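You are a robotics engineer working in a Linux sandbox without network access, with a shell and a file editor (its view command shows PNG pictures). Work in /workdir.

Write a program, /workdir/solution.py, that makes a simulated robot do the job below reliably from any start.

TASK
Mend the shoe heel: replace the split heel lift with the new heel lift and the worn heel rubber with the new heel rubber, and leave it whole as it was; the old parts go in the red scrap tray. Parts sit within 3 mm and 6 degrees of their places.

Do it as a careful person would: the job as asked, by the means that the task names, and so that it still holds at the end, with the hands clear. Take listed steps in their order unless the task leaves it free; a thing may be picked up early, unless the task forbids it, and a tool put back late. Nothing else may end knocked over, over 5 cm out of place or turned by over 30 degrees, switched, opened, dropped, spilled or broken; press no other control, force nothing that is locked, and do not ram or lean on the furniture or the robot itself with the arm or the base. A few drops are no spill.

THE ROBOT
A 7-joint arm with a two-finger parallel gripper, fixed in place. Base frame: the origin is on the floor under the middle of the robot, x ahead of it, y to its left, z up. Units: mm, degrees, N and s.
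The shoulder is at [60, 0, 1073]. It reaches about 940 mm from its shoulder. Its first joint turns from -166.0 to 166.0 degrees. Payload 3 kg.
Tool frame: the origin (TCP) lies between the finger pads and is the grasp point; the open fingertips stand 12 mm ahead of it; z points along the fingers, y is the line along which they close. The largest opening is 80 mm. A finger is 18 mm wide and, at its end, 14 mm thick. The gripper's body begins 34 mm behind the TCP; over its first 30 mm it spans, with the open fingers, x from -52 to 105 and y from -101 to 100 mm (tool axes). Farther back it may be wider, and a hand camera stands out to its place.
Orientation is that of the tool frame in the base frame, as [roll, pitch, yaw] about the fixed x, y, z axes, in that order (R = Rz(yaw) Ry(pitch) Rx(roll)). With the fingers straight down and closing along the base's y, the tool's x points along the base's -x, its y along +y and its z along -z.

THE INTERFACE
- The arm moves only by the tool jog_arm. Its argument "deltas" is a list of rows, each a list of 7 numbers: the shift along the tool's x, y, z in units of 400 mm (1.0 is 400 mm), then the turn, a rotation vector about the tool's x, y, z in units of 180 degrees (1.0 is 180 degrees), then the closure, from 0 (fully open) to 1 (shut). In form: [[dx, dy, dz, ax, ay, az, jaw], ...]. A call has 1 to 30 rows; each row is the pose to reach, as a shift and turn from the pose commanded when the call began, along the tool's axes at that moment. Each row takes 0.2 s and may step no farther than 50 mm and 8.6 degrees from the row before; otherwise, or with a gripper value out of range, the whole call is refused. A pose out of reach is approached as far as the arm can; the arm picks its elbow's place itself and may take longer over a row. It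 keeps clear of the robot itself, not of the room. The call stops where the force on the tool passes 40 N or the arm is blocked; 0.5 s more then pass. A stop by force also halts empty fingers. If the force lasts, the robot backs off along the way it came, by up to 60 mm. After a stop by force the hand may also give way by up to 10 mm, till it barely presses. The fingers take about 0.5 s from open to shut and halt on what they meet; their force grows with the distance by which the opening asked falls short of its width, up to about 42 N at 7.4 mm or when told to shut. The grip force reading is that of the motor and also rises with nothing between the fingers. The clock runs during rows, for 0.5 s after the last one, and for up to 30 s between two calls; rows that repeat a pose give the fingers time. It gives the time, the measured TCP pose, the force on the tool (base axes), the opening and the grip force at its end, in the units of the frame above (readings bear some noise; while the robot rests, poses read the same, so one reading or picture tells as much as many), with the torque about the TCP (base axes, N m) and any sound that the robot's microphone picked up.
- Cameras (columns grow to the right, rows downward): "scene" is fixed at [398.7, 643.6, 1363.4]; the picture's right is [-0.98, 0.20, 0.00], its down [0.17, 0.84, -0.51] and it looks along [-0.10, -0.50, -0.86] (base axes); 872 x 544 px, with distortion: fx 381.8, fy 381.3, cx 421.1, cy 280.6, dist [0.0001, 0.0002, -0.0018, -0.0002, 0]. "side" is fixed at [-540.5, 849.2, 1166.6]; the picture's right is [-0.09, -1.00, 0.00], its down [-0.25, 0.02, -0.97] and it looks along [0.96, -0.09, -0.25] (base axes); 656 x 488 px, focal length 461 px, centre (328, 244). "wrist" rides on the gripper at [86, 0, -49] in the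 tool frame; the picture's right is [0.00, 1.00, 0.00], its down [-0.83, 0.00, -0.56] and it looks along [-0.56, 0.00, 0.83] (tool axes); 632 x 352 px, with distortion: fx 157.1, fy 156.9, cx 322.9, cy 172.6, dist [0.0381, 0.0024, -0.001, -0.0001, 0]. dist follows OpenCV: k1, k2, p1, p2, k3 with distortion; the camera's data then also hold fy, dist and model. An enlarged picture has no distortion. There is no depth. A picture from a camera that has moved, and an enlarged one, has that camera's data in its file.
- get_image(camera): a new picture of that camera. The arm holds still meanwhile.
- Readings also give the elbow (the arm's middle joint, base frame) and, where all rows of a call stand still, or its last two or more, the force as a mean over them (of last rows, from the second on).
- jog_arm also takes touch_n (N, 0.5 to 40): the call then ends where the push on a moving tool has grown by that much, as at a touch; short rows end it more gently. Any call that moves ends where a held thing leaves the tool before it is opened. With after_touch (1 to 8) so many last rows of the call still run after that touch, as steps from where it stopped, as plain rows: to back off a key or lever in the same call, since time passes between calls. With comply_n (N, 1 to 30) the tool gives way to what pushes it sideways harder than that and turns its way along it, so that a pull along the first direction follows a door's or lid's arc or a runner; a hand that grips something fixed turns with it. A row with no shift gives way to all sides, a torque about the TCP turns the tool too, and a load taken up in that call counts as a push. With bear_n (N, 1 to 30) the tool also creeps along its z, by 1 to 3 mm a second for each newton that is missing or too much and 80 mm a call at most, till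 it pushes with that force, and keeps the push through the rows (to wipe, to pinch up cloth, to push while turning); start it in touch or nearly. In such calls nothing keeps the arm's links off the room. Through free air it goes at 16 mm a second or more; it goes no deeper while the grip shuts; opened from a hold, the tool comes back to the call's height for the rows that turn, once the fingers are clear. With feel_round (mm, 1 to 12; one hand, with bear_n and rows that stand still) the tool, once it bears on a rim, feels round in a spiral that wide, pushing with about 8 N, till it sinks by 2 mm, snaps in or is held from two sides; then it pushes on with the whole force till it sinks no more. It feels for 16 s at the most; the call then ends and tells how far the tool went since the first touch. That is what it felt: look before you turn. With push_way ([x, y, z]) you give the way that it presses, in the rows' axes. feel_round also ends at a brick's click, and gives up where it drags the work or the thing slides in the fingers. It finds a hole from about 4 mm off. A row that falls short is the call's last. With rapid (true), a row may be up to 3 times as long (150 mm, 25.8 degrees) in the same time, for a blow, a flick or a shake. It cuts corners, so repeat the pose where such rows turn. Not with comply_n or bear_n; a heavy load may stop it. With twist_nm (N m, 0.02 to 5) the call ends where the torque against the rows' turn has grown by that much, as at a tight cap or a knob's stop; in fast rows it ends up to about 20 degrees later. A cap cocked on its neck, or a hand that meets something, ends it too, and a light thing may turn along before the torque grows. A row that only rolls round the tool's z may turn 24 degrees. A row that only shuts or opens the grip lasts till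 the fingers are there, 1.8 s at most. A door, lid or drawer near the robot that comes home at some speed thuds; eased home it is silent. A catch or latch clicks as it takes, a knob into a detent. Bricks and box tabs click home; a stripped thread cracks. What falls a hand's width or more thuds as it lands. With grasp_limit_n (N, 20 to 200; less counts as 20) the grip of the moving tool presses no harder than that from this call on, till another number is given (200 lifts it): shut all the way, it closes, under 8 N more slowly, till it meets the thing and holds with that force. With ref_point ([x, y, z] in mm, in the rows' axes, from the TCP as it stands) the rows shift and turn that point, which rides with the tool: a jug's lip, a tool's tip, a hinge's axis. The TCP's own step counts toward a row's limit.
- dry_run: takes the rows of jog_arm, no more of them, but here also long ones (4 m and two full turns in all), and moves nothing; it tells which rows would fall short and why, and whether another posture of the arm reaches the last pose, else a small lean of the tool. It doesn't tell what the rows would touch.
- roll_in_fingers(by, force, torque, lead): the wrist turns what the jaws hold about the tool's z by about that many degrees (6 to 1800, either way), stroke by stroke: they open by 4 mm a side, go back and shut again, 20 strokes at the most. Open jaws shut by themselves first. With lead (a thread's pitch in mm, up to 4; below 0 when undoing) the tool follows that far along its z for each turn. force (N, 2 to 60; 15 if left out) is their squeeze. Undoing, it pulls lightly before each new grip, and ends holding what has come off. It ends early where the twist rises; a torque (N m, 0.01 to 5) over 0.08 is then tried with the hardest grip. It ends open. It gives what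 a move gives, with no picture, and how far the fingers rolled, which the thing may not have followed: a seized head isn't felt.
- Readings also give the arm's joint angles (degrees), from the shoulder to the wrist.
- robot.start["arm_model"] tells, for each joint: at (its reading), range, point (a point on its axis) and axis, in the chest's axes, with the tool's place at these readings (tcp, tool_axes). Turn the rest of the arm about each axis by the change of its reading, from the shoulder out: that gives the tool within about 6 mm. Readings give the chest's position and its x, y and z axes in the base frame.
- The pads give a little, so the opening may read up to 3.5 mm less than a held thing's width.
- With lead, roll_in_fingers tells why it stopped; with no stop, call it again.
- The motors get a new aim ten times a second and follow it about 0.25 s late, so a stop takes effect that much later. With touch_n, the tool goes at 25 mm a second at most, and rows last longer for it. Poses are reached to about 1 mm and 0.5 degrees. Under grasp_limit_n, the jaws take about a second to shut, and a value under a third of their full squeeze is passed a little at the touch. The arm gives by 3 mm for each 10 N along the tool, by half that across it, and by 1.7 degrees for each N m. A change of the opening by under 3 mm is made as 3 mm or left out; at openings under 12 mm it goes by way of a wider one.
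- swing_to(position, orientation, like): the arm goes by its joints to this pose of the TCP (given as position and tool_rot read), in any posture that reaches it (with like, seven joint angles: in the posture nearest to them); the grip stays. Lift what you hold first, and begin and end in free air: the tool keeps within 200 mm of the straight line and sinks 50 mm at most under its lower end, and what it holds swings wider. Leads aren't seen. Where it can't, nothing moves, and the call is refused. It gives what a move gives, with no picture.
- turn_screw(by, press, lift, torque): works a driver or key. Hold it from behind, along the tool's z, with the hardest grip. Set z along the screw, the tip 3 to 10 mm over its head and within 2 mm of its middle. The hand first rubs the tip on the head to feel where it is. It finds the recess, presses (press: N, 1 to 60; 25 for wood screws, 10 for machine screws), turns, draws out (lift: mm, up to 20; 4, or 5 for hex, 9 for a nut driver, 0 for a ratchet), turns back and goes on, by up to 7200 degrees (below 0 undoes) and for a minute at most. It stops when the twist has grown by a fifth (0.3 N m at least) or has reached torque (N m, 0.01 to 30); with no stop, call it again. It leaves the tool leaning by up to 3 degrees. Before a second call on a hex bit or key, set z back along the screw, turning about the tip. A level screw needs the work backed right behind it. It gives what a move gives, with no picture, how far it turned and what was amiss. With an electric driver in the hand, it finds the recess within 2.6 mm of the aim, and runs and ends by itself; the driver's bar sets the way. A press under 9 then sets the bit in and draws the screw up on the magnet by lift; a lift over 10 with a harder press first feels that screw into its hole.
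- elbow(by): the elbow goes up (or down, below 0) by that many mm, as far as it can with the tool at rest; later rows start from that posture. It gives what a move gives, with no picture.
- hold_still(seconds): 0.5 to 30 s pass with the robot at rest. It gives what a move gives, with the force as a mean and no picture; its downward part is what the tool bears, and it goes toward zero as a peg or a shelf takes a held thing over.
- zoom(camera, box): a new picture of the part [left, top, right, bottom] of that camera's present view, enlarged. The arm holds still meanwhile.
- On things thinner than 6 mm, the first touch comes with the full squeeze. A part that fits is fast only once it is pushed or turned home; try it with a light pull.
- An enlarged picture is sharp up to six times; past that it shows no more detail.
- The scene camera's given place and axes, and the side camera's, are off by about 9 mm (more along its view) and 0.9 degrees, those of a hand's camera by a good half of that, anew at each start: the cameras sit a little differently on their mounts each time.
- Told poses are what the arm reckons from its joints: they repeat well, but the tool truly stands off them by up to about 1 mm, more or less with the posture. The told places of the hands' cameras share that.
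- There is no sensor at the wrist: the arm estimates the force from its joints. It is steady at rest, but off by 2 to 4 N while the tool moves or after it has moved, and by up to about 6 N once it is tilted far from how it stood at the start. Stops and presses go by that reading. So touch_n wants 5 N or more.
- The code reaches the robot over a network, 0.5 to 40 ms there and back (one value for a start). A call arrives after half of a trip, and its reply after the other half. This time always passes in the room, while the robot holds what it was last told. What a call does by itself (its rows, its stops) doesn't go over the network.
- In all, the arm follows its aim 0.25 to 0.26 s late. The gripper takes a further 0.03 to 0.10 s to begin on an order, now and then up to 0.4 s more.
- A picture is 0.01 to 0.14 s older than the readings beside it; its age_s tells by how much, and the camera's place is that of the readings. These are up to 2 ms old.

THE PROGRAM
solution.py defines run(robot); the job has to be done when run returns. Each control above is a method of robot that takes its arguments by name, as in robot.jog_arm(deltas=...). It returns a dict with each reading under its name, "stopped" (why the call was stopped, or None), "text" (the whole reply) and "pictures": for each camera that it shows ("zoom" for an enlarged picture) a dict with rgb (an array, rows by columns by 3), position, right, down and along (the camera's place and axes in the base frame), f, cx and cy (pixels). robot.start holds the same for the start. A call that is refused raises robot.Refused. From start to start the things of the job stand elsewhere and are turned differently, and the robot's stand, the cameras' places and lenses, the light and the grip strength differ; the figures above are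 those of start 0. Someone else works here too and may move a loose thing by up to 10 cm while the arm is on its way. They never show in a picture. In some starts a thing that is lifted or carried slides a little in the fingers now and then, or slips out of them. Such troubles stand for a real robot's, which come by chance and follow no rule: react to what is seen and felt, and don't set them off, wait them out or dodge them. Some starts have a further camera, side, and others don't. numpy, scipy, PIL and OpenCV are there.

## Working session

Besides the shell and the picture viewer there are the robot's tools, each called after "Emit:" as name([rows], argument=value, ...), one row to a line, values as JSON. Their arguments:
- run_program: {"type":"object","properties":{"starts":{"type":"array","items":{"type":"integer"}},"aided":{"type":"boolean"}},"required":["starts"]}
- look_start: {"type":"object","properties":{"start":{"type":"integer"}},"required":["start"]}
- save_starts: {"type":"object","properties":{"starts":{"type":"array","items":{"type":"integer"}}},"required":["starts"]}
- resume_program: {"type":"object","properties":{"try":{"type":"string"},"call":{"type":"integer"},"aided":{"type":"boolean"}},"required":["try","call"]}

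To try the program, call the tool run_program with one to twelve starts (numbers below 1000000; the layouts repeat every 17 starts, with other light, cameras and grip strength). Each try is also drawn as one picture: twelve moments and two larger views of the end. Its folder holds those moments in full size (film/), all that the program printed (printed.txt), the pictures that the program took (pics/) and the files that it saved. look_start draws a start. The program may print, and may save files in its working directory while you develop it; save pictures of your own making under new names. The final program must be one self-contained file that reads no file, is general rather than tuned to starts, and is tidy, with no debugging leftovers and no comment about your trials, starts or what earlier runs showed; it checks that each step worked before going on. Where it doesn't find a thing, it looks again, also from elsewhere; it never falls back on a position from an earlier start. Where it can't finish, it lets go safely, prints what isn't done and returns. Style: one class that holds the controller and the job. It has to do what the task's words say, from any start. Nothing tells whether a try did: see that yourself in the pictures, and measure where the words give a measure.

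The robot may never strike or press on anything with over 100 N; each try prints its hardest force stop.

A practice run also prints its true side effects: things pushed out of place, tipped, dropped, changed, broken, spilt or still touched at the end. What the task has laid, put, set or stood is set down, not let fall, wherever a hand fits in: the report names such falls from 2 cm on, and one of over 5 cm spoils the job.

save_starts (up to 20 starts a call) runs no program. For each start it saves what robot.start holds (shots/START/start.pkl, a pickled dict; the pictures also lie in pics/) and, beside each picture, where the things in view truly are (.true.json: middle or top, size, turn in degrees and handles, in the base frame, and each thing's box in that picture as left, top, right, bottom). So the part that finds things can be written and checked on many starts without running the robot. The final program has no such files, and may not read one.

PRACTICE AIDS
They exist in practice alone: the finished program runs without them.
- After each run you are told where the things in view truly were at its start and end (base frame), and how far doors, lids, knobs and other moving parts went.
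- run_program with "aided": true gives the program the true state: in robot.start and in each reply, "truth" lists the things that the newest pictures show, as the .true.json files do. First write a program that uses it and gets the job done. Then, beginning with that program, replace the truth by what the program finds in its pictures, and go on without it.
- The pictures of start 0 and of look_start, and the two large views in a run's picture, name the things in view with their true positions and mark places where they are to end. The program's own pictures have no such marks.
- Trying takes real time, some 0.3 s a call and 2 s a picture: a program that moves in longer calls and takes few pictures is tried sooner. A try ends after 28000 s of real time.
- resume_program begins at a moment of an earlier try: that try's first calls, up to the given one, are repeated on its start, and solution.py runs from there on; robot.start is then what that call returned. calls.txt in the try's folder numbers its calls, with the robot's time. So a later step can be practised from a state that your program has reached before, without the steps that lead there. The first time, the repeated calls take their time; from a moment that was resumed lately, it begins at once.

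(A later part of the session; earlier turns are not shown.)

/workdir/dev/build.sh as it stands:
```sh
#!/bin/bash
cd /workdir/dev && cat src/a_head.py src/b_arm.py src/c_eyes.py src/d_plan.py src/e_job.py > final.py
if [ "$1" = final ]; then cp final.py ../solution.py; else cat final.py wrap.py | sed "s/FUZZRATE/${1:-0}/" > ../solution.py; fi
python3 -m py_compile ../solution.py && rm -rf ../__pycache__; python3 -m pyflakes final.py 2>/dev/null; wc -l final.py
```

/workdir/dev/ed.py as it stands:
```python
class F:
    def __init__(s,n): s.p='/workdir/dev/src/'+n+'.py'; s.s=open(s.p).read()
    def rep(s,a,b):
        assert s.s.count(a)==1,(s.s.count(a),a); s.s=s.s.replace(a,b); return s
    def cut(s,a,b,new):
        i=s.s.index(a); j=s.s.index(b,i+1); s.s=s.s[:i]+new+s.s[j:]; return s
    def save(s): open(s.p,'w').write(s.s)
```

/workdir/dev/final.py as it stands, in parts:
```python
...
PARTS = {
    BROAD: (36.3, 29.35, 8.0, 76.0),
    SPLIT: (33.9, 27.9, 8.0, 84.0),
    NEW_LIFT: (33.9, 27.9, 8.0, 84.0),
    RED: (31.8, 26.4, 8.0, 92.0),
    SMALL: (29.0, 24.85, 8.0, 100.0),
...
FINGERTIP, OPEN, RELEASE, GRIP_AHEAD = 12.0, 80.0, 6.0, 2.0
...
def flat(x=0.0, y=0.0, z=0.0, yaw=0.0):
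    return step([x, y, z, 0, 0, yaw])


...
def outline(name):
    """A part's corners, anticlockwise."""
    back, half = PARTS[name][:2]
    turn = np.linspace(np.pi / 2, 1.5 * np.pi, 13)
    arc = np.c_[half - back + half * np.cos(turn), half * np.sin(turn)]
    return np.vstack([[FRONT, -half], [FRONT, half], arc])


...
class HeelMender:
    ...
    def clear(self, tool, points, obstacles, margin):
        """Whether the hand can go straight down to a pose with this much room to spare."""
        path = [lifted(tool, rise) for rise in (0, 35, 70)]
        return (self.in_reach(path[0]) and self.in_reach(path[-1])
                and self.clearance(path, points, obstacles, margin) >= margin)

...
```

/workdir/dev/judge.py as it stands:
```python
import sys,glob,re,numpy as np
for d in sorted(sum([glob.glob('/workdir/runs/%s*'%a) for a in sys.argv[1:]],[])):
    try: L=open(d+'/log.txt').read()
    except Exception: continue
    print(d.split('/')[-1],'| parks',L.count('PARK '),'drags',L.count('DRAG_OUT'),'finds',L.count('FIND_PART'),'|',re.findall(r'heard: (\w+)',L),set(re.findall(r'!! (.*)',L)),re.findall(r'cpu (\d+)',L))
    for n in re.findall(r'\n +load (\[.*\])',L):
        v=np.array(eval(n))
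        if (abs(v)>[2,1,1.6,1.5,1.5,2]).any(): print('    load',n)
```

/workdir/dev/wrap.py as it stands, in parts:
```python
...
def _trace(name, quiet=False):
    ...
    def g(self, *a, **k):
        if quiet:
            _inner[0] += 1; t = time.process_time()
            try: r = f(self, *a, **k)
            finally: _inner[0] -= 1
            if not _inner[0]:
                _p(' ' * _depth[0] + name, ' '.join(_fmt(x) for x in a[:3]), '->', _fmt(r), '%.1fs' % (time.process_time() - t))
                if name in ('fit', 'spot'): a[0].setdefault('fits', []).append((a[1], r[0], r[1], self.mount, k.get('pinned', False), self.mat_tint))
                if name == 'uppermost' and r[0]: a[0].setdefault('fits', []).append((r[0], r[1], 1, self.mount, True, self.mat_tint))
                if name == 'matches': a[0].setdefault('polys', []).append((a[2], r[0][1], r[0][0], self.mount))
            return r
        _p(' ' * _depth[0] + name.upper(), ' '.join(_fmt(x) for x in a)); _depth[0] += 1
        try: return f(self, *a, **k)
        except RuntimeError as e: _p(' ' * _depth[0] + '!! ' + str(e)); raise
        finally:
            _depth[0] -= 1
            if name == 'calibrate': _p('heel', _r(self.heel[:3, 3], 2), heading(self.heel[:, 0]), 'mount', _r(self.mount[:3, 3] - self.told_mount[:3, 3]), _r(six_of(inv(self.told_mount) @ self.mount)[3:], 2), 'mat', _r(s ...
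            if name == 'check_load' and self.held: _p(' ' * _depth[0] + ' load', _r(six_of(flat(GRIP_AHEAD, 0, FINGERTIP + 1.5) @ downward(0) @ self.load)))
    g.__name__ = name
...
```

Emit:
run_program(starts=[9,22,11,0,13,8], aided=true)

```text
start 9: the program ran to its end; ended at 503 s after 302 calls; force stops 0; side effects: none; picture: runs/011_start9/film.png
truly, at the start (base frame, mm): broad heel lift middle [376.0, 463.0, 820.0], turned -45.0 degrees; new heel lift middle [357.0, 546.0, 744.0], turned -12.0 degrees; red heel lift middle [377.0, 461.0, 836.0], turned -45.0 degrees; small heel lift middle [378.0, 461.0, 844.0], turned -45.0 degrees; new heel rubber middle [167.0, 489.0, 744.0], turned 51.0 degrees; split heel lift middle [376.0, 462.0, 828.0], turned -45.0 degrees; worn heel rubber middle [379.0, 460.0, 853.0], turned -45.0 degrees; red scrap tray top [571.0, 218.0, 744.0], turned -45.0 degrees; red scrap tray middle [571.0, 218.0, 754.0], turned -45.0 degrees; heel leaflet middle [560.0, 602.0, 873.0], turned -45.0 degrees
truly, at the end (base frame, mm): broad heel lift middle [376.0, 463.0, 820.0], turned -45.0 degrees; new heel lift middle [377.0, 462.0, 828.0], turned -45.0 degrees; red heel lift middle [377.0, 462.0, 836.0], turned -45.0 degrees; small heel lift middle [378.0, 461.0, 844.0], turned -45.0 degrees; new heel rubber middle [379.0, 460.0, 853.0], turned -45.0 degrees; split heel lift middle [605.0, 241.0, 748.0], turned 180.0 degrees; worn heel rubber middle [549.0, 197.0, 748.0], turned -89.0 degrees; heel leaflet middle [560.0, 602.0, 873.0], turned -45.0 degrees; red scrap tray middle [571.0, 218.0, 754.0], turned -45.0 degrees
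Trouble: the red heel lift is not in the fingers.
Trouble: the new heel lift has shifted in the fingers.
Trouble: the new heel lift has shifted in the fingers.
The heel is mended and the old parts are in the tray.

start 22: the program ran to its end; ended at 401 s after 242 calls; force stops 0; side effects: none; picture: runs/011_start22/film.png
truly, at the start (base frame, mm): broad heel lift middle [305.0, 605.0, 820.0], turned -45.0 degrees; new heel lift middle [268.0, 744.0, 744.0], turned 108.0 degrees; red heel lift middle [306.0, 603.0, 836.0], turned -45.0 degrees; small heel lift middle [307.0, 602.0, 844.0], turned -45.0 degrees; new heel rubber middle [350.0, 662.0, 744.0], turned 80.0 degrees; split heel lift middle [306.0, 604.0, 828.0], turned -45.0 degrees; worn heel rubber middle [308.0, 601.0, 853.0], turned -45.0 degrees; red scrap tray top [501.0, 359.0, 744.0], turned -45.0 degrees
truly, at the end (base frame, mm): broad heel lift middle [305.0, 605.0, 820.0], turned -45.0 degrees; new heel lift middle [306.0, 604.0, 828.0], turned -45.0 degrees; red heel lift middle [307.0, 603.0, 836.0], turned -45.0 degrees; small heel lift middle [308.0, 602.0, 844.0], turned -45.0 degrees; new heel rubber middle [308.0, 601.0, 853.0], turned -45.0 degrees; split heel lift middle [522.0, 388.0, 748.0], turned -90.0 degrees; worn heel rubber middle [477.0, 338.0, 748.0], turned -90.0 degrees; red scrap tray top [500.0, 359.0, 744.0], turned -45.0 degrees; heel leaflet middle [489.0, 744.0, 873.0], turned -45.0 degrees; red scrap tray middle [500.0, 359.0, 754.0], turned -45.0 degrees
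Trouble: the new heel rubber is not in the fingers.
The heel is mended and the old parts are in the tray.

start 11: the program ran to its end; ended at 494 s after 288 calls; force stops 0; side effects: none; picture: runs/011_start11/film.png
truly, at the start (base frame, mm): broad heel lift middle [376.0, 463.0, 820.0], turned -45.0 degrees; new heel lift middle [306.0, 582.0, 744.0], turned -66.0 degrees; red heel lift middle [377.0, 461.0, 836.0], turned -45.0 degrees; small heel lift middle [378.0, 461.0, 844.0], turned -45.0 degrees; new heel rubber middle [176.0, 516.0, 744.0], turned 126.0 degrees; split heel lift middle [376.0, 462.0, 828.0], turned -45.0 degrees; worn heel rubber middle [379.0, 460.0, 853.0], turned -45.0 degrees; red scrap tray top [571.0, 218.0, 744.0], turned -45.0 degrees
truly, at the end (base frame, mm): broad heel lift middle [376.0, 463.0, 820.0], turned -45.0 degrees; new heel lift middle [377.0, 462.0, 828.0], turned -45.0 degrees; red heel lift middle [377.0, 461.0, 836.0], turned -45.0 degrees; small heel lift middle [378.0, 460.0, 844.0], turned -45.0 degrees; new heel rubber middle [379.0, 460.0, 853.0], turned -45.0 degrees; split heel lift middle [542.0, 194.0, 748.0], turned 0.0 degrees; worn heel rubber middle [597.0, 241.0, 748.0], turned -90.0 degrees; red scrap tray top [571.0, 218.0, 744.0], turned -45.0 degrees; heel leaflet middle [527.0, 615.0, 873.0], turned -51.0 degrees; red scrap tray middle [571.0, 218.0, 754.0], turned -45.0 degrees
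Trouble: the new heel lift has shifted in the fingers.
Trouble: the new heel rubber is not in the fingers.
The heel is mended and the old parts are in the tray.

start 0: the program ran to its end; ended at 346 s after 207 calls; force stops 0; side effects: none; picture: runs/011_start0/film.png
truly, at the start (base frame, mm): broad heel lift middle [411.0, 640.0, 820.0], turned -45.0 degrees; new heel lift middle [196.0, 694.0, 744.0], turned 51.0 degrees; red heel lift middle [413.0, 638.0, 836.0], turned -45.0 degrees; small heel lift middle [413.0, 637.0, 844.0], turned -45.0 degrees; new heel rubber middle [299.0, 648.0, 744.0], turned -159.0 degrees; split heel lift middle [412.0, 639.0, 828.0], turned -45.0 degrees; worn heel rubber middle [414.0, 637.0, 853.0], turned -45.0 degrees; red scrap tray top [607.0, 395.0, 744.0], turned -45.0 degrees
truly, at the end (base frame, mm): broad heel lift middle [411.0, 640.0, 820.0], turned -45.0 degrees; new heel lift middle [412.0, 639.0, 828.0], turned -45.0 degrees; red heel lift middle [413.0, 638.0, 836.0], turned -45.0 degrees; small heel lift middle [414.0, 637.0, 844.0], turned -45.0 degrees; new heel rubber middle [414.0, 637.0, 853.0], turned -45.0 degrees; split heel lift middle [576.0, 372.0, 748.0], turned 0.0 degrees; worn heel rubber middle [632.0, 421.0, 748.0], turned -90.0 degrees; red scrap tray top [609.0, 392.0, 744.0], turned -45.0 degrees; heel leaflet middle [542.0, 805.0, 873.0], turned -38.0 degrees; red scrap tray middle [609.0, 392.0, 754.0], turned -45.0 degrees
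The heel is mended and the old parts are in the tray.

start 13: the program ran to its end; ended at 396 s after 240 calls; force stops 0; side effects: none; picture: runs/011_start13/film.png
truly, at the start (base frame, mm): broad heel lift middle [446.0, 604.0, 820.0], turned -45.0 degrees; new heel lift middle [404.0, 706.0, 744.0], turned 0.0 degrees; red heel lift middle [448.0, 603.0, 836.0], turned -45.0 degrees; small heel lift middle [449.0, 602.0, 844.0], turned -45.0 degrees; new heel rubber middle [330.0, 542.0, 744.0], turned 88.0 degrees; split heel lift middle [447.0, 604.0, 828.0], turned -45.0 degrees; worn heel rubber middle [450.0, 601.0, 853.0], turned -45.0 degrees; red scrap tray top [642.0, 359.0, 744.0], turned -45.0 degrees
truly, at the end (base frame, mm): broad heel lift middle [446.0, 605.0, 820.0], turned -45.0 degrees; new heel lift middle [447.0, 604.0, 828.0], turned -45.0 degrees; red heel lift middle [448.0, 603.0, 836.0], turned -45.0 degrees; small heel lift middle [449.0, 602.0, 844.0], turned -45.0 degrees; new heel rubber middle [450.0, 601.0, 853.0], turned -45.0 degrees; split heel lift middle [630.0, 334.0, 748.0], turned 180.0 degrees; worn heel rubber middle [669.0, 385.0, 748.0], turned -91.0 degrees; red scrap tray top [644.0, 358.0, 744.0], turned -45.0 degrees; heel leaflet middle [631.0, 744.0, 873.0], turned -45.0 degrees; red scrap tray middle [644.0, 358.0, 754.0], turned -45.0 degrees
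The heel is mended and the old parts are in the tray.

start 8: the program ran to its end; ended at 387 s after 227 calls; force stops 0; side effects: none; picture: runs/011_start8/film.png
truly, at the start (base frame, mm): broad heel lift middle [446.0, 604.0, 820.0], turned -45.0 degrees; new heel lift middle [381.0, 693.0, 744.0], turned -30.0 degrees; red heel lift middle [448.0, 603.0, 836.0], turned -45.0 degrees; small heel lift middle [449.0, 602.0, 844.0], turned -45.0 degrees; new heel rubber middle [271.0, 727.0, 744.0], turned -89.0 degrees; split heel lift middle [447.0, 604.0, 828.0], turned -45.0 degrees; worn heel rubber middle [450.0, 601.0, 853.0], turned -45.0 degrees; red scrap tray top [642.0, 359.0, 744.0], turned -45.0 degrees
truly, at the end (base frame, mm): broad heel lift middle [447.0, 605.0, 820.0], turned -45.0 degrees; new heel lift middle [448.0, 604.0, 828.0], turned -45.0 degrees; red heel lift middle [449.0, 603.0, 836.0], turned -45.0 degrees; small heel lift middle [449.0, 602.0, 844.0], turned -45.0 degrees; new heel rubber middle [450.0, 601.0, 853.0], turned -45.0 degrees; split heel lift middle [608.0, 337.0, 748.0], turned 0.0 degrees; worn heel rubber middle [667.0, 383.0, 748.0], turned 180.0 degrees; heel leaflet middle [603.0, 754.0, 873.0], turned -45.0 degrees; red scrap tray middle [642.0, 357.0, 754.0], turned -45.0 degrees
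The heel is mended and the old parts are in the tray.
```

```bash
cd /workdir/dev; python3 judge.py 011; for s in 9 11; do grep -v '^ *#' ../runs/011_start$s/log.txt | cut -c1-190 | sed -n '/REFIT new heel lift/,/MAKE_HANDY/p' | grep -v 'spot.*0\.[0-4].\] ' | head -70; done
```

```text
011_start0 | parks 2 drags 0 finds 0 | ['pop', 'snap'] set() ['41']
011_start11 | parks 6 drags 1 finds 2 | ['pop', 'snap'] {'the new heel rubber is not in the fingers', 'the new heel lift has shifted in the fingers'} ['48']
    load [-4.6, 0.6, -2.8, -0.1, 1.4, 0.3]
    load [1.5, 4.0, 0.2, -0.4, -0.5, 90.1]
    load [1.5, 4.0, 0.1, -0.2, -0.2, 90.0]
    load [0.0, -0.3, -2.9, 0.0, -4.6, -0.1]
    load [0.1, -0.3, -5.1, 0.2, -7.4, -0.0]
    load [8.1, 1.0, 3.0, 4.1, -0.4, -167.4]
    load [8.5, 1.1, 3.3, 4.4, -0.2, -167.6]
011_start13 | parks 4 drags 0 finds 0 | ['pop', 'snap'] set() ['40']
    load [-4.6, 1.4, -0.4, 0.2, -0.6, 103.9]
    load [-4.5, 1.4, -0.4, 0.3, -0.5, 103.9]
    load [2.2, -0.9, -0.1, 0.4, -0.3, -89.8]
    load [2.2, -0.9, -0.2, 0.3, -0.3, -89.7]
011_start22 | parks 3 drags 1 finds 2 | ['pop', 'snap'] {'the new heel rubber is not in the fingers'} ['40']
    load [0.7, -4.4, -1.0, -0.4, 0.3, -90.1]
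    load [-0.4, -4.4, -4.1, 0.0, -0.5, -89.6]
    load [0.7, -0.6, -0.2, -0.0, 10.1, 5.9]
    load [3.1, -0.2, 0.1, -0.6, 9.1, 1.8]
    load [1.7, -0.1, -7.0, -0.2, -3.7, 0.1]
011_start8 | parks 3 drags 0 finds 0 | ['pop', 'snap'] set() ['38']
    load [3.8, -0.3, -0.9, 0.0, -0.5, -179.8]
    load [3.9, -0.4, -0.8, 0.3, -0.4, -179.9]
011_start9 | parks 6 drags 1 finds 3 | ['pop', 'thud', 'snap'] {'the red heel lift is not in the fingers', 'the new heel lift has shifted in the fingers'} ['43']
    load [1.8, 2.3, 0.0, -0.1, -0.5, 83.6]
    load [1.9, 2.3, -0.1, 0.3, -0.3, 83.7]
    load [2.3, 3.9, 1.0, 0.3, -0.4, 92.6]
    load [2.6, 3.8, 1.0, 0.5, 0.1, 92.9]
    load [0.2, -0.3, -1.2, 0.4, -2.2, -0.1]
    load [0.1, -0.3, -1.3, 0.5, -2.0, 0.1]
    load [-0.7, -0.3, -2.8, 0.4, -4.2, -0.0]
    load [-1.0, -0.3, -3.1, 0.4, -3.9, -0.2]
    load [0.8, -0.3, -2.2, 0.3, -1.8, -0.1]
REFIT new heel lift
 PUT_ON new heel lift
  PICK_UP new heel lift
   plan_grasp new heel lift (-71.6 48.5 -0.0 y33.1 p-0.0 r-0.0) -> None 0.2s
   DRAG_OUT new heel lift
    plan_drag new heel lift (-71.6 48.5 -0.0 y33.1 p-0.0 r-0.0) 5 -> [(-126.8 76.6 20.0 y-116.9 p0.0 r-0.0) (-223.4 102.5 20.0 y-116.9 p0.0 r-0.0)] 2.3s
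  FIND_PART new heel lift
     truth new lift (-172.6 72.7 4.0 y33.0 p0.0 r0.0)
   spot v30 new heel lift (-168.2 74.4 0.0 y-0.0 p0.0 r0.0) -> [(-169.3 75.6 -0.0 y33.1 p0.0 r-0.0) 0.99] 1.5s
  PICK_UP new heel lift
   plan_grasp new heel lift (-169.3 75.6 -0.0 y33.1 p0.0 r-0.0) -> [(-171.5 73.8 13.2 y-62.9 p0.0 r-0.0) 79.79] 0.2s
   spot v31 new heel lift (-169.3 75.6 -0.0 y33.1 p0.0 r-0.0) -> [(-169.0 74.8 -0.0 y33.2 p0.1 r-0.1) 1.00] 0.1s
   CHECK_LOAD 
      truth new lift (-170.5 72.0 74.0 y30.0 p0.0 r0.0)
    fit v32 new heel lift (-168.0 75.2 69.1 y33.2 p0.1 r-0.1) -> [(-167.1 74.1 69.4 y29.9 p0.6 r-0.3) 0.79] 0.0s
    load [2.3, 3.9, 1.0, 0.3, -0.4, 92.6]
  PARK new heel lift
   plan_parking  -> (-270.0 65.0 0.0 y0.0 p0.0 r0.0) 0.4s
     truth new lift (-324.6 64.9 117.0 y93.0 p0.0 r0.0)
   SET_DOWN (-270.0 65.0 0.0 y0.0 p0.0 r0.0) 14
    CHECK_LOAD 
       truth new lift (-274.4 65.6 74.0 y1.0 p0.0 r0.0)
     fit v34 new heel lift (-269.9 65.5 69.8 y0.4 p0.4 r-0.1) -> [(-270.0 65.1 69.9 y0.7 p0.2 r0.3) 0.84] 0.0s
     load [2.6, 3.8, 1.0, 0.5, 0.1, 92.9]
  PICK_UP new heel lift
   plan_grasp new heel lift (-270.0 65.0 0.0 y0.0 p0.0 r0.0) -> [(-268.0 65.0 13.2 y0.0 p0.0 r0.0) 73.80] 0.1s
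     truth new lift (-274.4 65.6 4.0 y-0.0 p0.0 r0.0)
   spot v35 new heel lift (-270.0 65.0 0.0 y0.0 p0.0 r0.0) -> [(-269.5 65.6 -0.1 y0.1 p0.1 r0.1) 1.00] 0.1s
   CHECK_LOAD 
      truth new lift (-273.0 65.6 74.0 y-0.0 p0.0 r0.0)
    fit v36 new heel lift (-268.5 65.3 69.8 y0.1 p0.2 r0.0) -> [(-269.0 65.3 70.0 y-0.0 p0.1 r0.4) 0.99] 0.0s
    load [0.1, -0.3, 0.7, 0.3, 0.3, 0.1]
    truth new lift (-48.2 0.6 154.0 y-0.0 p0.0 r0.0)tilt2
  fit_edges v37 pin_edges (0.0 0.0 0.0 y0.0 p0.0 r0.0) -> [(-0.3 0.1 -0.0 y-0.1 p0.0 r-0.0) 0.93] 0.0s
  CHECK_LOAD 
     truth new lift (-4.3 0.6 126.0 y-0.0 p0.0 r0.0)tilt2
   fit v38 new heel lift (-0.2 0.5 123.5 y0.1 p-0.2 r0.0) -> [(-0.1 0.6 121.6 y-0.1 p2.3 r0.2) 0.93] 0.0s
   load [0.2, -0.3, -1.2, 0.4, -2.2, -0.1]
  PARK new heel lift
   plan_parking  -> (-45.0 -100.0 0.0 y-90.0 p0.0 r0.0) 0.5s
     truth new lift (-105.4 -100.5 114.0 y-0.0 p0.0 r0.0)tilt2
   SET_DOWN (-45.0 -100.0 0.0 y-90.0 p0.0 r0.0) 14
    CHECK_LOAD 
       truth new lift (-45.3 -95.6 74.0 y-89.0 p0.0 r0.0)
     fit v40 new heel lift (-44.4 -99.3 70.2 y-89.6 p-0.3 r0.6) -> [(-44.4 -99.2 70.1 y-89.4 p-0.6 r0.6) 0.83] 0.0s
     load [0.1, -0.3, -1.3, 0.5, -2.0, 0.1]
  !! the new heel lift has shifted in the fingers
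 !! the new heel lift has shifted in the fingers
BACK_OFF 
REFIT new heel lift
 PUT_ON new heel lift
  PICK_UP new heel lift
   plan_grasp new heel lift (-45.0 -100.0 0.0 y-90.0 p0.0 r0.0) -> [(-45.0 -102.0 13.2 y-90.0 p0.0 r0.0) 73.80] 0.1s
     truth new lift (-45.3 -95.6 4.0 y-90.0 p0.0 r0.0)
   spot v41 new heel lift (-45.0 -100.0 0.0 y-90.0 p0.0 r0.0) -> [(-44.2 -100.3 -0.0 y-89.9 p-0.1 r0.1) 1.00] 0.1s
   CHECK_LOAD 
      truth new lift (-43.9 -95.6 74.0 y-90.0 p0.0 r0.0)
    fit v42 new heel lift (-43.7 -100.2 69.5 y-90.0 p-0.0 r0.1) -> [(-44.0 -99.7 69.5 y-90.0 p-0.4 r0.5) 0.85] 0.0s
    load [-1.0, -0.3, 0.1, 0.3, 0.5, 0.0]
    truth new lift (-48.9 1.3 153.0 y-0.0 p0.0 r0.0)tilt4
  fit_edges v43 pin_edges (0.0 0.0 0.0 y0.0 p0.0 r0.0) -> [(-0.1 -0.1 -0.0 y-0.1 p0.0 r0.0) 0.92] 0.0s
  CHECK_LOAD 
     truth new lift (-3.6 -0.1 124.0 y-0.0 p0.0 r0.0)tilt5
   fit v44 new heel lift (0.5 -0.2 123.3 y-0.3 p0.2 r-0.0) -> [(0.8 -0.2 120.4 y-0.3 p5.0 r0.1) 0.83] 0.0s
   load [-0.7, -0.3, -2.8, 0.4, -4.2, -0.0]
  PARK new heel lift
   plan_parking  -> (-45.0 -100.0 0.0 y-90.0 p0.0 r0.0) 0.4s
     truth new lift (-107.6 -99.8 113.0 y-0.0 p0.0 r0.0)tilt4
   SET_DOWN (-45.0 -100.0 0.0 y-90.0 p0.0 r0.0) 14
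    CHECK_LOAD 
REFIT new heel lift
 PUT_ON new heel lift
  PICK_UP new heel lift
   plan_grasp new heel lift (-133.7 34.4 -0.0 y-20.1 p0.0 r-0.0) -> None 0.2s
   DRAG_OUT new heel lift
    plan_drag new heel lift (-133.7 34.4 -0.0 y-20.1 p0.0 r-0.0) 5 -> [(-174.4 58.0 20.0 y-120.1 p0.0 r-0.0) (-260.9 108.0 20.0 y-120.1 p0.0 r-0.0)] 5.7s
  FIND_PART new heel lift
     truth new lift (-226.5 86.5 4.2 y-21.0 p0.0 r0.0)
   spot v24 new heel lift (-220.3 84.4 0.0 y-0.0 p0.0 r0.0) -> [(-221.8 85.1 0.0 y-20.8 p0.0 r-0.0) 0.76] 1.2s
  PICK_UP new heel lift
   plan_grasp new heel lift (-221.8 85.1 0.0 y-20.8 p0.0 r-0.0) -> [(-225.8 86.6 13.2 y-110.8 p0.0 r-0.0) 77.20] 0.1s
   spot v25 new heel lift (-221.8 85.1 0.0 y-20.8 p0.0 r-0.0) -> [(-221.7 84.4 0.0 y-20.8 p0.0 r-0.0) 0.92] 0.1s
   CHECK_LOAD 
      truth new lift (-225.8 85.8 74.2 y-21.0 p0.0 r0.0)
    fit v26 new heel lift (-221.2 84.1 69.8 y-20.7 p0.1 r-0.1) -> [(-221.3 84.7 69.7 y-20.8 p0.2 r-0.5) 0.91] 0.0s
    load [1.5, 4.0, 0.2, -0.4, -0.5, 90.1]
  PARK new heel lift
   plan_parking  -> (-285.0 -100.0 0.0 y-0.0 p0.0 r0.0) 0.7s
     truth new lift (-339.8 -100.1 116.2 y90.0 p0.0 r0.0)
   SET_DOWN (-285.0 -100.0 0.0 y-0.0 p0.0 r0.0) 14
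    CHECK_LOAD 
       truth new lift (-289.6 -99.4 75.2 y-0.0 p0.0 r0.0)
     fit v28 new heel lift (-284.9 -99.6 71.0 y0.3 p-0.0 r-0.1) -> [(-284.8 -99.8 71.0 y0.3 p0.1 r0.4) 0.70] 0.0s
     spot v28 new heel lift (-284.9 -99.6 71.0 y0.3 p-0.0 r-0.1) -> [(-284.8 -99.6 70.9 y0.3 p-0.1 r0.2) 0.71] 0.4s
     spot v28 new heel lift (-284.8 -100.5 71.0 y0.3 p-0.0 r-12.1) -> [(-284.8 -99.8 71.0 y0.3 p0.1 r0.4) 0.70] 0.4s
     spot v28 new heel lift (-284.9 -98.7 71.2 y0.3 p-0.0 r11.9) -> [(-284.8 -99.8 71.0 y0.3 p0.1 r0.4) 0.70] 0.3s
     spot v28 new heel lift (-284.8 -102.5 71.7 y0.4 p-0.1 r-40.1) -> [(-281.8 -117.2 75.0 y-17.6 p11.1 r-30.9) 0.67] 0.4s
     load [1.5, 4.0, 0.1, -0.2, -0.2, 90.0]
  PICK_UP new heel lift
   plan_grasp new heel lift (-285.0 -100.0 0.0 y-0.0 p0.0 r0.0) -> [(-283.0 -100.0 13.2 y-0.0 p0.0 r0.0) 73.80] 0.1s
     truth new lift (-290.3 -100.2 4.2 y-0.0 p0.0 r0.0)
   spot v29 new heel lift (-285.0 -100.0 0.0 y-0.0 p0.0 r0.0) -> [(-285.6 -100.6 0.1 y0.1 p-0.2 r0.0) 1.00] 0.1s
   CHECK_LOAD 
      truth new lift (-290.3 -100.2 75.2 y-0.0 p0.0 r0.0)
    fit v30 new heel lift (-285.5 -100.2 71.2 y0.2 p0.0 r-0.0) -> [(-285.9 -100.6 70.8 y0.1 p0.5 r0.1) 0.97] 0.0s
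    load [-0.3, -0.3, 0.3, 0.2, -0.5, -0.0]
    truth new lift (-47.7 0.9 156.2 y-0.0 p0.0 r0.0)
  fit_edges v31 pin_edges (-0.0 0.0 0.0 y-0.0 p0.0 r0.0) -> [(-0.2 -0.0 -0.0 y-0.0 p0.0 r0.0) 0.89] 0.0s
  CHECK_LOAD 
     truth new lift (-3.9 0.8 125.2 y-0.0 p0.0 r0.0)tilt4
   fit v32 new heel lift (-0.6 0.4 124.0 y0.2 p0.0 r0.1) -> [(-0.3 0.7 121.5 y-1.3 p2.9 r0.9) 0.63] 0.0s
   spot v32 new heel lift (-0.6 0.4 124.0 y0.2 p0.0 r0.1) -> [(-0.3 0.4 120.9 y0.1 p4.0 r-0.1) 0.98] 0.2s
   load [0.0, -0.3, -2.9, 0.0, -4.6, -0.1]
  PARK new heel lift
   plan_parking  -> (-285.0 -100.0 0.0 y-0.0 p0.0 r0.0) 0.6s
     truth new lift (-346.1 -99.4 111.2 y-0.0 p0.0 r0.0)tilt7
   SET_DOWN (-285.0 -100.0 0.0 y-0.0 p0.0 r0.0) 14
    CHECK_LOAD 
       truth new lift (-288.9 -100.2 73.2 y-0.0 p0.0 r0.0)tilt3
     fit v34 new heel lift (-284.8 -100.2 71.2 y0.1 p-0.0 r0.0) -> [(-284.8 -101.0 70.6 y2.8 p-0.3 r-1.9) 0.60] 0.0s
     spot v34 new heel lift (-284.8 -100.2 71.2 y0.1 p-0.0 r0.0) -> [(-284.9 -100.2 69.0 y0.1 p2.8 r0.2) 0.99] 0.1s
     load [0.1, -0.3, -5.1, 0.2, -7.4, -0.0]
  !! the new heel lift has shifted in the fingers
 !! the new heel lift has shifted in the fingers
BACK_OFF 
REFIT new heel lift
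 PUT_ON new heel lift
  PICK_UP new heel lift
   plan_grasp new heel lift (-285.0 -100.0 0.0 y-0.0 p0.0 r0.0) -> [(-283.0 -100.0 13.2 y-0.0 p0.0 r0.0) 73.80] 0.1s
     truth new lift (-288.9 -98.7 4.2 y-0.0 p0.0 r0.0)
   spot v35 new heel lift (-285.0 -100.0 0.0 y-0.0 p0.0 r0.0) -> [(-284.5 -99.5 0.1 y-0.0 p-0.2 r-0.0) 1.00] 0.1s
   CHECK_LOAD 
      truth new lift (-288.2 -99.4 75.2 y-0.0 p0.0 r0.0)
    fit v36 new heel lift (-284.3 -99.9 70.6 y-0.1 p-0.3 r-0.0) -> [(-284.6 -99.7 70.6 y-0.0 p0.0 r0.2) 0.94] 0.0s
    load [-0.3, -0.3, 0.5, 0.4, -0.3, -0.1]
    truth new lift (-47.7 -0.6 156.2 y-0.0 p0.0 r0.0)
  fit_edges v37 pin_edges (-0.0 0.0 0.0 y-0.0 p0.0 r0.0) -> [(-0.2 0.1 0.0 y-0.0 p-0.0 r0.0) 0.93] 0.0s
  CHECK_LOAD 
     truth new lift (-3.9 0.8 128.2 y-0.0 p0.0 r0.0)
   fit v38 new heel lift (0.0 -0.1 124.1 y-0.1 p-0.2 r-0.0) -> [(0.0 -0.1 124.1 y-0.0 p-0.3 r-0.1) 1.00] 0.0s
```

```bash
cd /workdir/dev; for s in 0 13 8; do echo; sed -n '/^SCRAP worn/,/^PARK small/p;/^SCRAP split/,/^REFIT/p' ../runs/011_start$s/log.txt | awk '/plan_scrapping/{p=1;c++} /^(PARK|REFIT)/{p=0} p&&c<=2' | cut -c1-190 | grep -v 'spot v\|CHECK_LOAD\|fit v'; done
```

```text
 plan_scrapping  -> (304.0 -1.2 4.0 y-45.0 p0.0 r0.0) 0.3s
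 SET_DOWN (304.0 -1.2 4.0 y-45.0 p0.0 r0.0) 6.00
    #39 t75 n9 (306.1 -2.7 87.5 y-44.6 p0.1 r-0.2) F [-0.3, 0.3, 0.6] w 46.2 g 41.5 
     truth worn rubber (304.4 -0.3 79.9 y-45.4 p0.0 r0.0)
   load [-0.3, -0.1, -0.2, -0.5, 0.5, -0.4]
    #41 t78 n3 (305.6 -2.2 62.9 y-44.6 p0.5 r-0.0) F [-0.6, 1.1, -0.2] w 46.2 g 41.5 
    #42 t80 n7 t=10.0 (305.2 -2.8 31.6 y-44.6 p0.5 r-0.0) F [-1.6, 0.8, -0.1] w 46.2 g 42.1 
    #43 t83 n11 t=10.0 (305.4 -2.6 17.4 y-44.6 p0.4 r-0.0) F [-1.7, 1.0, 2.7] w 46.2 g 41.7 
    #44 t84 n3 (305.1 -2.5 16.4 y-44.6 p0.4 r-0.0) F [-1.4, 1.1, 1.6] w 52.4 g 0.0 
    #45 t86 n8 (305.7 -3.3 86.1 y-44.6 p0.4 r-0.0) F [-1.2, -0.2, -0.5] w 52.4 g 0.0 
   #46 t88 n9 (249.4 -37.1 129.9 y-0.1 p0.1 r0.1) F [-0.6, -0.2, 0.6] w 52.4 g 0.2 
   truth worn rubber (304.4 1.1 8.9 y-45.4 p0.0 r0.0) red scrap tray (307.7 -34.9 4.9 y-0.4 p0.0 r0.0) red scrap tray (307.7 -34.9 14.9 y-0.4 p0.0 r0.0)
 matches v13 tray [[55.0, -85.0], [55. -> [[1.63 (304.0 -37.2 28.0 y-0.0 p0.0 r0.0)]] 0.1s
 matches v13 tray [[55.0, -85.0], [55. -> [[1.63 (305.2 -34.8 28.0 y-0.0 p0.0 r0.0)]] 0.1s
 plan_scrapping  -> (301.8 -70.8 4.0 y45.0 p0.0 r0.0) 3.4s
 SET_DOWN (301.8 -70.8 4.0 y45.0 p0.0 r0.0) 6.00
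    #95 t175 n15 (303.9 -69.0 87.8 y44.5 p-0.2 r0.1) F [-0.9, 0.7, -1.0] w 55.1 g 42.3 
     truth split lift (300.3 -73.1 78.9 y43.6 p0.0 r0.0)
   load [1.0, -0.1, 0.2, 0.1, 0.2, -0.0]
    #97 t176 n3 (301.9 -70.3 62.6 y45.0 p0.1 r0.3) F [-0.5, -0.4, -0.3] w 55.1 g 42.1 
    #98 t178 n7 t=10.0 (302.3 -70.0 31.2 y45.0 p0.1 r0.2) F [0.1, -0.3, -1.5] w 55.1 g 42.4 
    #99 t181 n11 t=10.0 (302.7 -69.6 18.0 y45.4 p0.0 r0.1) F [-0.7, -0.4, 3.8] w 55.1 g 42.2 
    #100 t182 n3 (302.4 -69.5 16.4 y45.4 p-0.0 r0.0) F [0.3, 0.8, 2.2] w 61.0 g 0.1 
    #101 t184 n7 (302.4 -70.1 86.2 y45.3 p-0.0 r0.1) F [-0.6, 0.5, -1.9] w 61.0 g 0.0 
   #102 t187 n13 (251.9 -34.6 130.4 y0.3 p0.3 r-0.1) F [-0.5, -0.8, -0.9] w 61.0 g 0.0 
   truth split lift (300.3 -74.5 8.9 y44.6 p0.0 r0.0) worn rubber (305.8 -0.3 8.9 y-45.4 p0.0 r0.0) red scrap tray (309.8 -37.1 4.9 y-0.4 p0.0 r0.0) red scrap tray (309.8 -37.1 14.9 y-0.4 p0
 matches v23 tray [[55.0, -85.0], [55. -> [[1.51 (306.8 -38.8 28.0 y-0.0 p0.0 r0.0)]] 0.1s
 matches v23 tray [[55.0, -85.0], [55. -> [[1.54 (308.0 -36.4 28.0 y-0.0 p0.0 r0.0)]] 0.1s

 plan_scrapping  -> (305.2 0.4 4.0 y-45.0 p0.0 r0.0) 0.3s
 SET_DOWN (305.2 0.4 4.0 y-45.0 p0.0 r0.0) 6.00
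    #39 t74 n9 (306.0 -1.3 86.9 y-45.2 p0.0 r0.0) F [-0.9, 1.3, 0.0] w 46.4 g 30.2 
     truth worn rubber (303.6 0.5 78.1 y-45.2 p0.0 r0.0)
   load [-0.8, -0.2, -0.4, 0.6, 0.6, 0.5]
    #41 t78 n3 (306.9 -1.4 62.5 y-45.7 p0.5 r0.3) F [-1.3, 1.4, 0.2] w 46.4 g 30.1 
    #42 t80 n7 t=10.0 (306.6 -1.4 31.8 y-45.7 p0.5 r0.3) F [-2.1, -0.1, 0.4] w 46.4 g 29.8 
    #43 t82 n11 t=10.0 (307.4 -1.7 17.4 y-45.7 p0.6 r-0.1) F [-0.8, 1.4, 2.6] w 46.4 g 29.9 
    #44 t84 n3 (307.4 -1.7 16.2 y-45.7 p0.6 r-0.1) F [-0.7, 1.5, 1.1] w 52.4 g 0.0 
    #45 t86 n8 (307.0 -1.8 86.1 y-45.7 p0.6 r-0.1) F [-2.1, 0.0, -1.1] w 52.4 g 0.1 
   #46 t88 n9 (250.5 -35.6 130.2 y-0.1 p0.2 r-0.1) F [-0.4, 0.9, 0.5] w 52.4 g 0.0 
   truth worn rubber (306.5 1.9 8.1 y-46.2 p0.0 r0.0) red scrap tray (307.7 -34.9 4.1 y-0.2 p0.0 r0.0) red scrap tray (307.7 -34.9 14.1 y-0.2 p0.0 r0.0)
 matches v13 tray [[55.0, -85.0], [55. -> [[1.68 (309.2 -35.6 28.0 y-0.0 p0.0 r0.0)]] 0.1s
 matches v13 tray [[55.0, -85.0], [55. -> [[1.66 (305.6 -34.4 28.0 y-0.0 p0.0 r0.0)]] 0.1s
 plan_scrapping  -> (311.2 -66.3 4.0 y-135.0 p0.0 r0.0) 2.3s
 SET_DOWN (311.2 -66.3 4.0 y-135.0 p0.0 r0.0) 6.00
    #95 t168 n20 (308.9 -67.1 182.4 y-134.4 p0.3 r0.0) F [0.0, 0.9, 0.0] w 55.2 g 29.9 
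    #96 t169 n7 (309.1 -67.3 87.9 y-134.4 p0.4 r-0.1) F [-0.9, 1.1, 1.3] w 55.2 g 29.8 
     truth split lift (312.6 -63.9 78.1 y-135.2 p0.0 r0.0)
   load [1.1, -0.2, 0.2, 0.0, 0.3, -0.3]
    #98 t173 n3 (310.7 -67.1 62.9 y-134.8 p0.4 r-0.1) F [-1.9, 0.4, 2.3] w 55.2 g 29.8 
    #99 t175 n7 t=10.0 (310.5 -66.6 31.9 y-134.8 p0.4 r-0.1) F [-0.7, 1.3, 1.8] w 55.2 g 30.1 
    #100 t178 n11 t=10.0 (311.0 -66.3 17.5 y-134.9 p0.2 r-0.1) F [-0.7, 1.9, 4.3] w 55.2 g 30.3 
    #101 t179 n3 (311.0 -66.4 16.1 y-134.8 p0.3 r-0.1) F [-2.1, 1.2, 1.8] w 61.2 g 0.1 
    #102 t181 n7 (310.6 -67.3 85.9 y-134.8 p0.3 r-0.1) F [-0.4, 0.7, -1.0] w 61.2 g 0.1 
   #103 t186 n20 (257.2 -37.4 130.6 y-13.8 p0.3 r-0.3) F [0.5, 0.9, 0.3] w 61.2 g 0.0 
   #104 t187 n5 (251.9 -33.6 129.9 y0.2 p0.0 r-0.1) F [-1.6, -0.2, 0.2] w 61.2 g 0.1 
   truth split lift (315.4 -62.5 8.1 y-135.2 p0.0 r0.0) worn rubber (307.2 1.2 8.1 y-46.2 p0.0 r0.0) red scrap tray (308.4 -35.6 4.1 y-0.2 p0.0 r0.0) red scrap tray (308.4 -35.6 14.1 y-0.2 p
 matches v23 tray [[55.0, -85.0], [55. -> [[1.54 (306.8 -33.2 28.0 y-1.0 p0.0 r0.0)]] 0.1s
 matches v23 tray [[55.0, -85.0], [55. -> [[1.51 (306.8 -34.4 28.0 y-1.0 p0.0 r0.0)]] 0.1s

 plan_scrapping  -> (305.6 0.4 4.0 y-135.0 p0.0 r0.0) 0.4s
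 SET_DOWN (305.6 0.4 4.0 y-135.0 p0.0 r0.0) 6.00
    #39 t80 n20 (304.0 -0.3 198.9 y-134.9 p0.2 r0.1) F [1.0, -0.6, -0.1] w 46.4 g 32.0 
    #40 t82 n8 (304.0 -1.0 86.6 y-134.7 p0.1 r0.1) F [0.8, -0.5, 1.3] w 46.4 g 32.1 
     truth worn rubber (305.6 2.2 78.8 y-135.0 p0.0 r0.0)
   load [-0.8, -0.5, -0.7, -0.1, -0.1, 0.2]
    #42 t86 n3 (304.1 -1.3 62.8 y-135.2 p0.1 r0.1) F [0.4, -0.3, 0.6] w 46.4 g 32.3 
    #43 t88 n7 t=10.0 (304.0 -1.5 32.0 y-135.2 p0.1 r0.1) F [0.4, -1.3, 1.0] w 46.4 g 31.6 
    #44 t90 n11 t=10.0 (304.0 -1.2 17.5 y-135.2 p0.1 r-0.0) F [1.5, -0.4, 2.5] w 46.4 g 31.4 
    #45 t92 n3 (304.1 -1.2 16.2 y-135.2 p0.1 r-0.0) F [1.0, -0.6, 1.5] w 52.4 g 0.0 
    #46 t94 n8 (303.4 -2.0 86.4 y-135.2 p0.1 r-0.0) F [1.5, 0.8, -1.4] w 52.4 g 0.0 
   #47 t98 n20 (255.7 -32.4 129.8 y-14.4 p0.3 r-0.3) F [1.5, -0.3, -0.2] w 52.4 g 0.2 
   #48 t100 n5 (249.9 -35.4 129.6 y-0.2 p0.2 r-0.3) F [1.2, -0.5, -0.6] w 52.4 g 0.1 
   truth worn rubber (304.9 1.5 8.8 y-135.0 p0.0 r0.0)
 matches v13 tray [[55.0, -85.0], [55. -> [[1.60 (301.6 -35.6 28.0 y-0.0 p0.0 r0.0)]] 0.1s
 matches v13 tray [[55.0, -85.0], [55. -> [[1.54 (301.6 -34.4 28.0 y-0.0 p0.0 r0.0)]] 0.1s
 plan_scrapping  -> (300.6 -71.6 4.0 y45.0 p0.0 r0.0) 3.7s
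 SET_DOWN (300.6 -71.6 4.0 y45.0 p0.0 r0.0) 6.00
    #97 t185 n16 (302.0 -70.5 86.6 y44.7 p0.1 r0.0) F [2.6, -0.2, -0.3] w 55.0 g 32.0 
     truth split lift (297.2 -74.2 77.8 y45.0 p0.0 r0.0)
   load [0.6, -0.5, 0.3, 0.3, -0.0, 0.0]
    #99 t186 n3 (301.0 -70.5 61.9 y44.7 p0.1 r0.0) F [2.3, 0.6, -0.1] w 55.0 g 32.1 
    #100 t188 n7 t=10.0 (301.1 -70.3 31.5 y45.2 p0.1 r0.0) F [1.4, 1.0, -1.3] w 55.0 g 32.1 
    #101 t191 n11 t=10.0 (300.9 -70.0 17.2 y45.2 p0.1 r0.0) F [0.6, 0.9, 3.0] w 55.0 g 32.5 
    #102 t192 n3 (301.1 -69.9 16.1 y45.2 p0.0 r0.0) F [0.6, 0.2, 0.5] w 61.2 g 0.0 
    #103 t194 n7 (301.4 -71.1 86.0 y45.1 p0.1 r0.0) F [1.0, -0.4, -0.6] w 61.2 g 0.1 
   #104 t198 n13 (250.6 -35.4 130.0 y-0.1 p-0.4 r0.1) F [0.8, -1.7, -0.5] w 61.2 g 0.0 
   truth split lift (297.2 -74.2 8.8 y45.0 p0.0 r0.0) worn rubber (306.4 0.1 8.8 y-135.0 p0.0 r0.0) red scrap tray (307.1 -36.0 4.8 y0.0 p0.0 r0.0) red scrap tray (307.1 -36.0 14.8 y0.0 p0.0
 matches v23 tray [[55.0, -85.0], [55. -> [[1.24 (309.6 -35.6 28.0 y-0.0 p0.0 r0.0)]] 0.1s
 matches v23 tray [[55.0, -85.0], [55. -> [[1.34 (302.4 -36.8 28.0 y-0.0 p0.0 r0.0)]] 0.1s
```

```bash
cd /workdir/dev; grep -n GRIP_AHEAD src/* wrap.py t12.py | cut -c1-170; cat > e4.py <<'E'
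from ed import F
F('a_head').rep("FINGERTIP, OPEN, RELEASE, GRIP_AHEAD = 12.0, 80.0, 6.0, 2.0","FINGERTIP, OPEN, RELEASE = 12.0, 80.0, 6.0").rep('''def rectangle(''','''def balance_point(name):
    """The x of a part's centre of mass."""
    moments = cv2.moments(outline(name).astype(np.float32))
    return moments['m10'] / moments['m00']


def rectangle(''').save()
F('d_plan').rep("(GRIP_AHEAD if across else half - back)","(balance_point(name) if across else half - back)").rep("self.clear(tool, self.hand_skin, obstacles, 8)","self.clear(tool, self.hand_skin, obstacles, 4)").save()
F('e_job').rep("flat(GRIP_AHEAD, 0, FINGERTIP + 1.8)","flat(balance_point(name), 0, FINGERTIP + 1.8)").save()
E
python3 e4.py; sed -i 's/flat(GRIP_AHEAD, 0, FINGERTIP + 1.5)/flat(balance_point(self.held), 0, FINGERTIP + 1.5)/' wrap.py; sed -i 's/GRIP_AHEAD/balance_point(n)/' t12.py; ./build.sh 0.006; python3 -c "
exec(open('final.py').read());print({n:round(balance_point(n),2) for n in PARTS})"
```

```text
src/a_head.py:42:FINGERTIP, OPEN, RELEASE, GRIP_AHEAD = 12.0, 80.0, 6.0, 2.0
src/d_plan.py:90:            ahead = (GRIP_AHEAD if across else half - back) * turn[0, 0] + shift - 9 * sine
src/e_job.py:241:        tool = seat @ flat(GRIP_AHEAD, 0, FINGERTIP + 1.8) @ downward(0)
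wrap.py:41:            if name == 'check_load' and self.held: _p(' ' * _depth[0] + ' load', _r(six_of(flat(GRIP_AHEAD, 0, FINGERTIP + 1.5) @ downward(0) @ self.load)))
t12.py:29:        m.held=n;m.load=inv(flat(GRIP_AHEAD,0,13.5)@downward(0));m.width=50;m.lying[n]=m.plan_parking();m.held=None;out.append(uv(m,m.lying[n]))
1205 final.py
{'broad heel lift': -2.63, 'split heel lift': -1.57, 'new heel lift': -1.57, 'red heel lift': -0.66, 'small heel lift': 0.6, 'worn heel rubber': 1.55, 'new heel rubber': 1.55}
```

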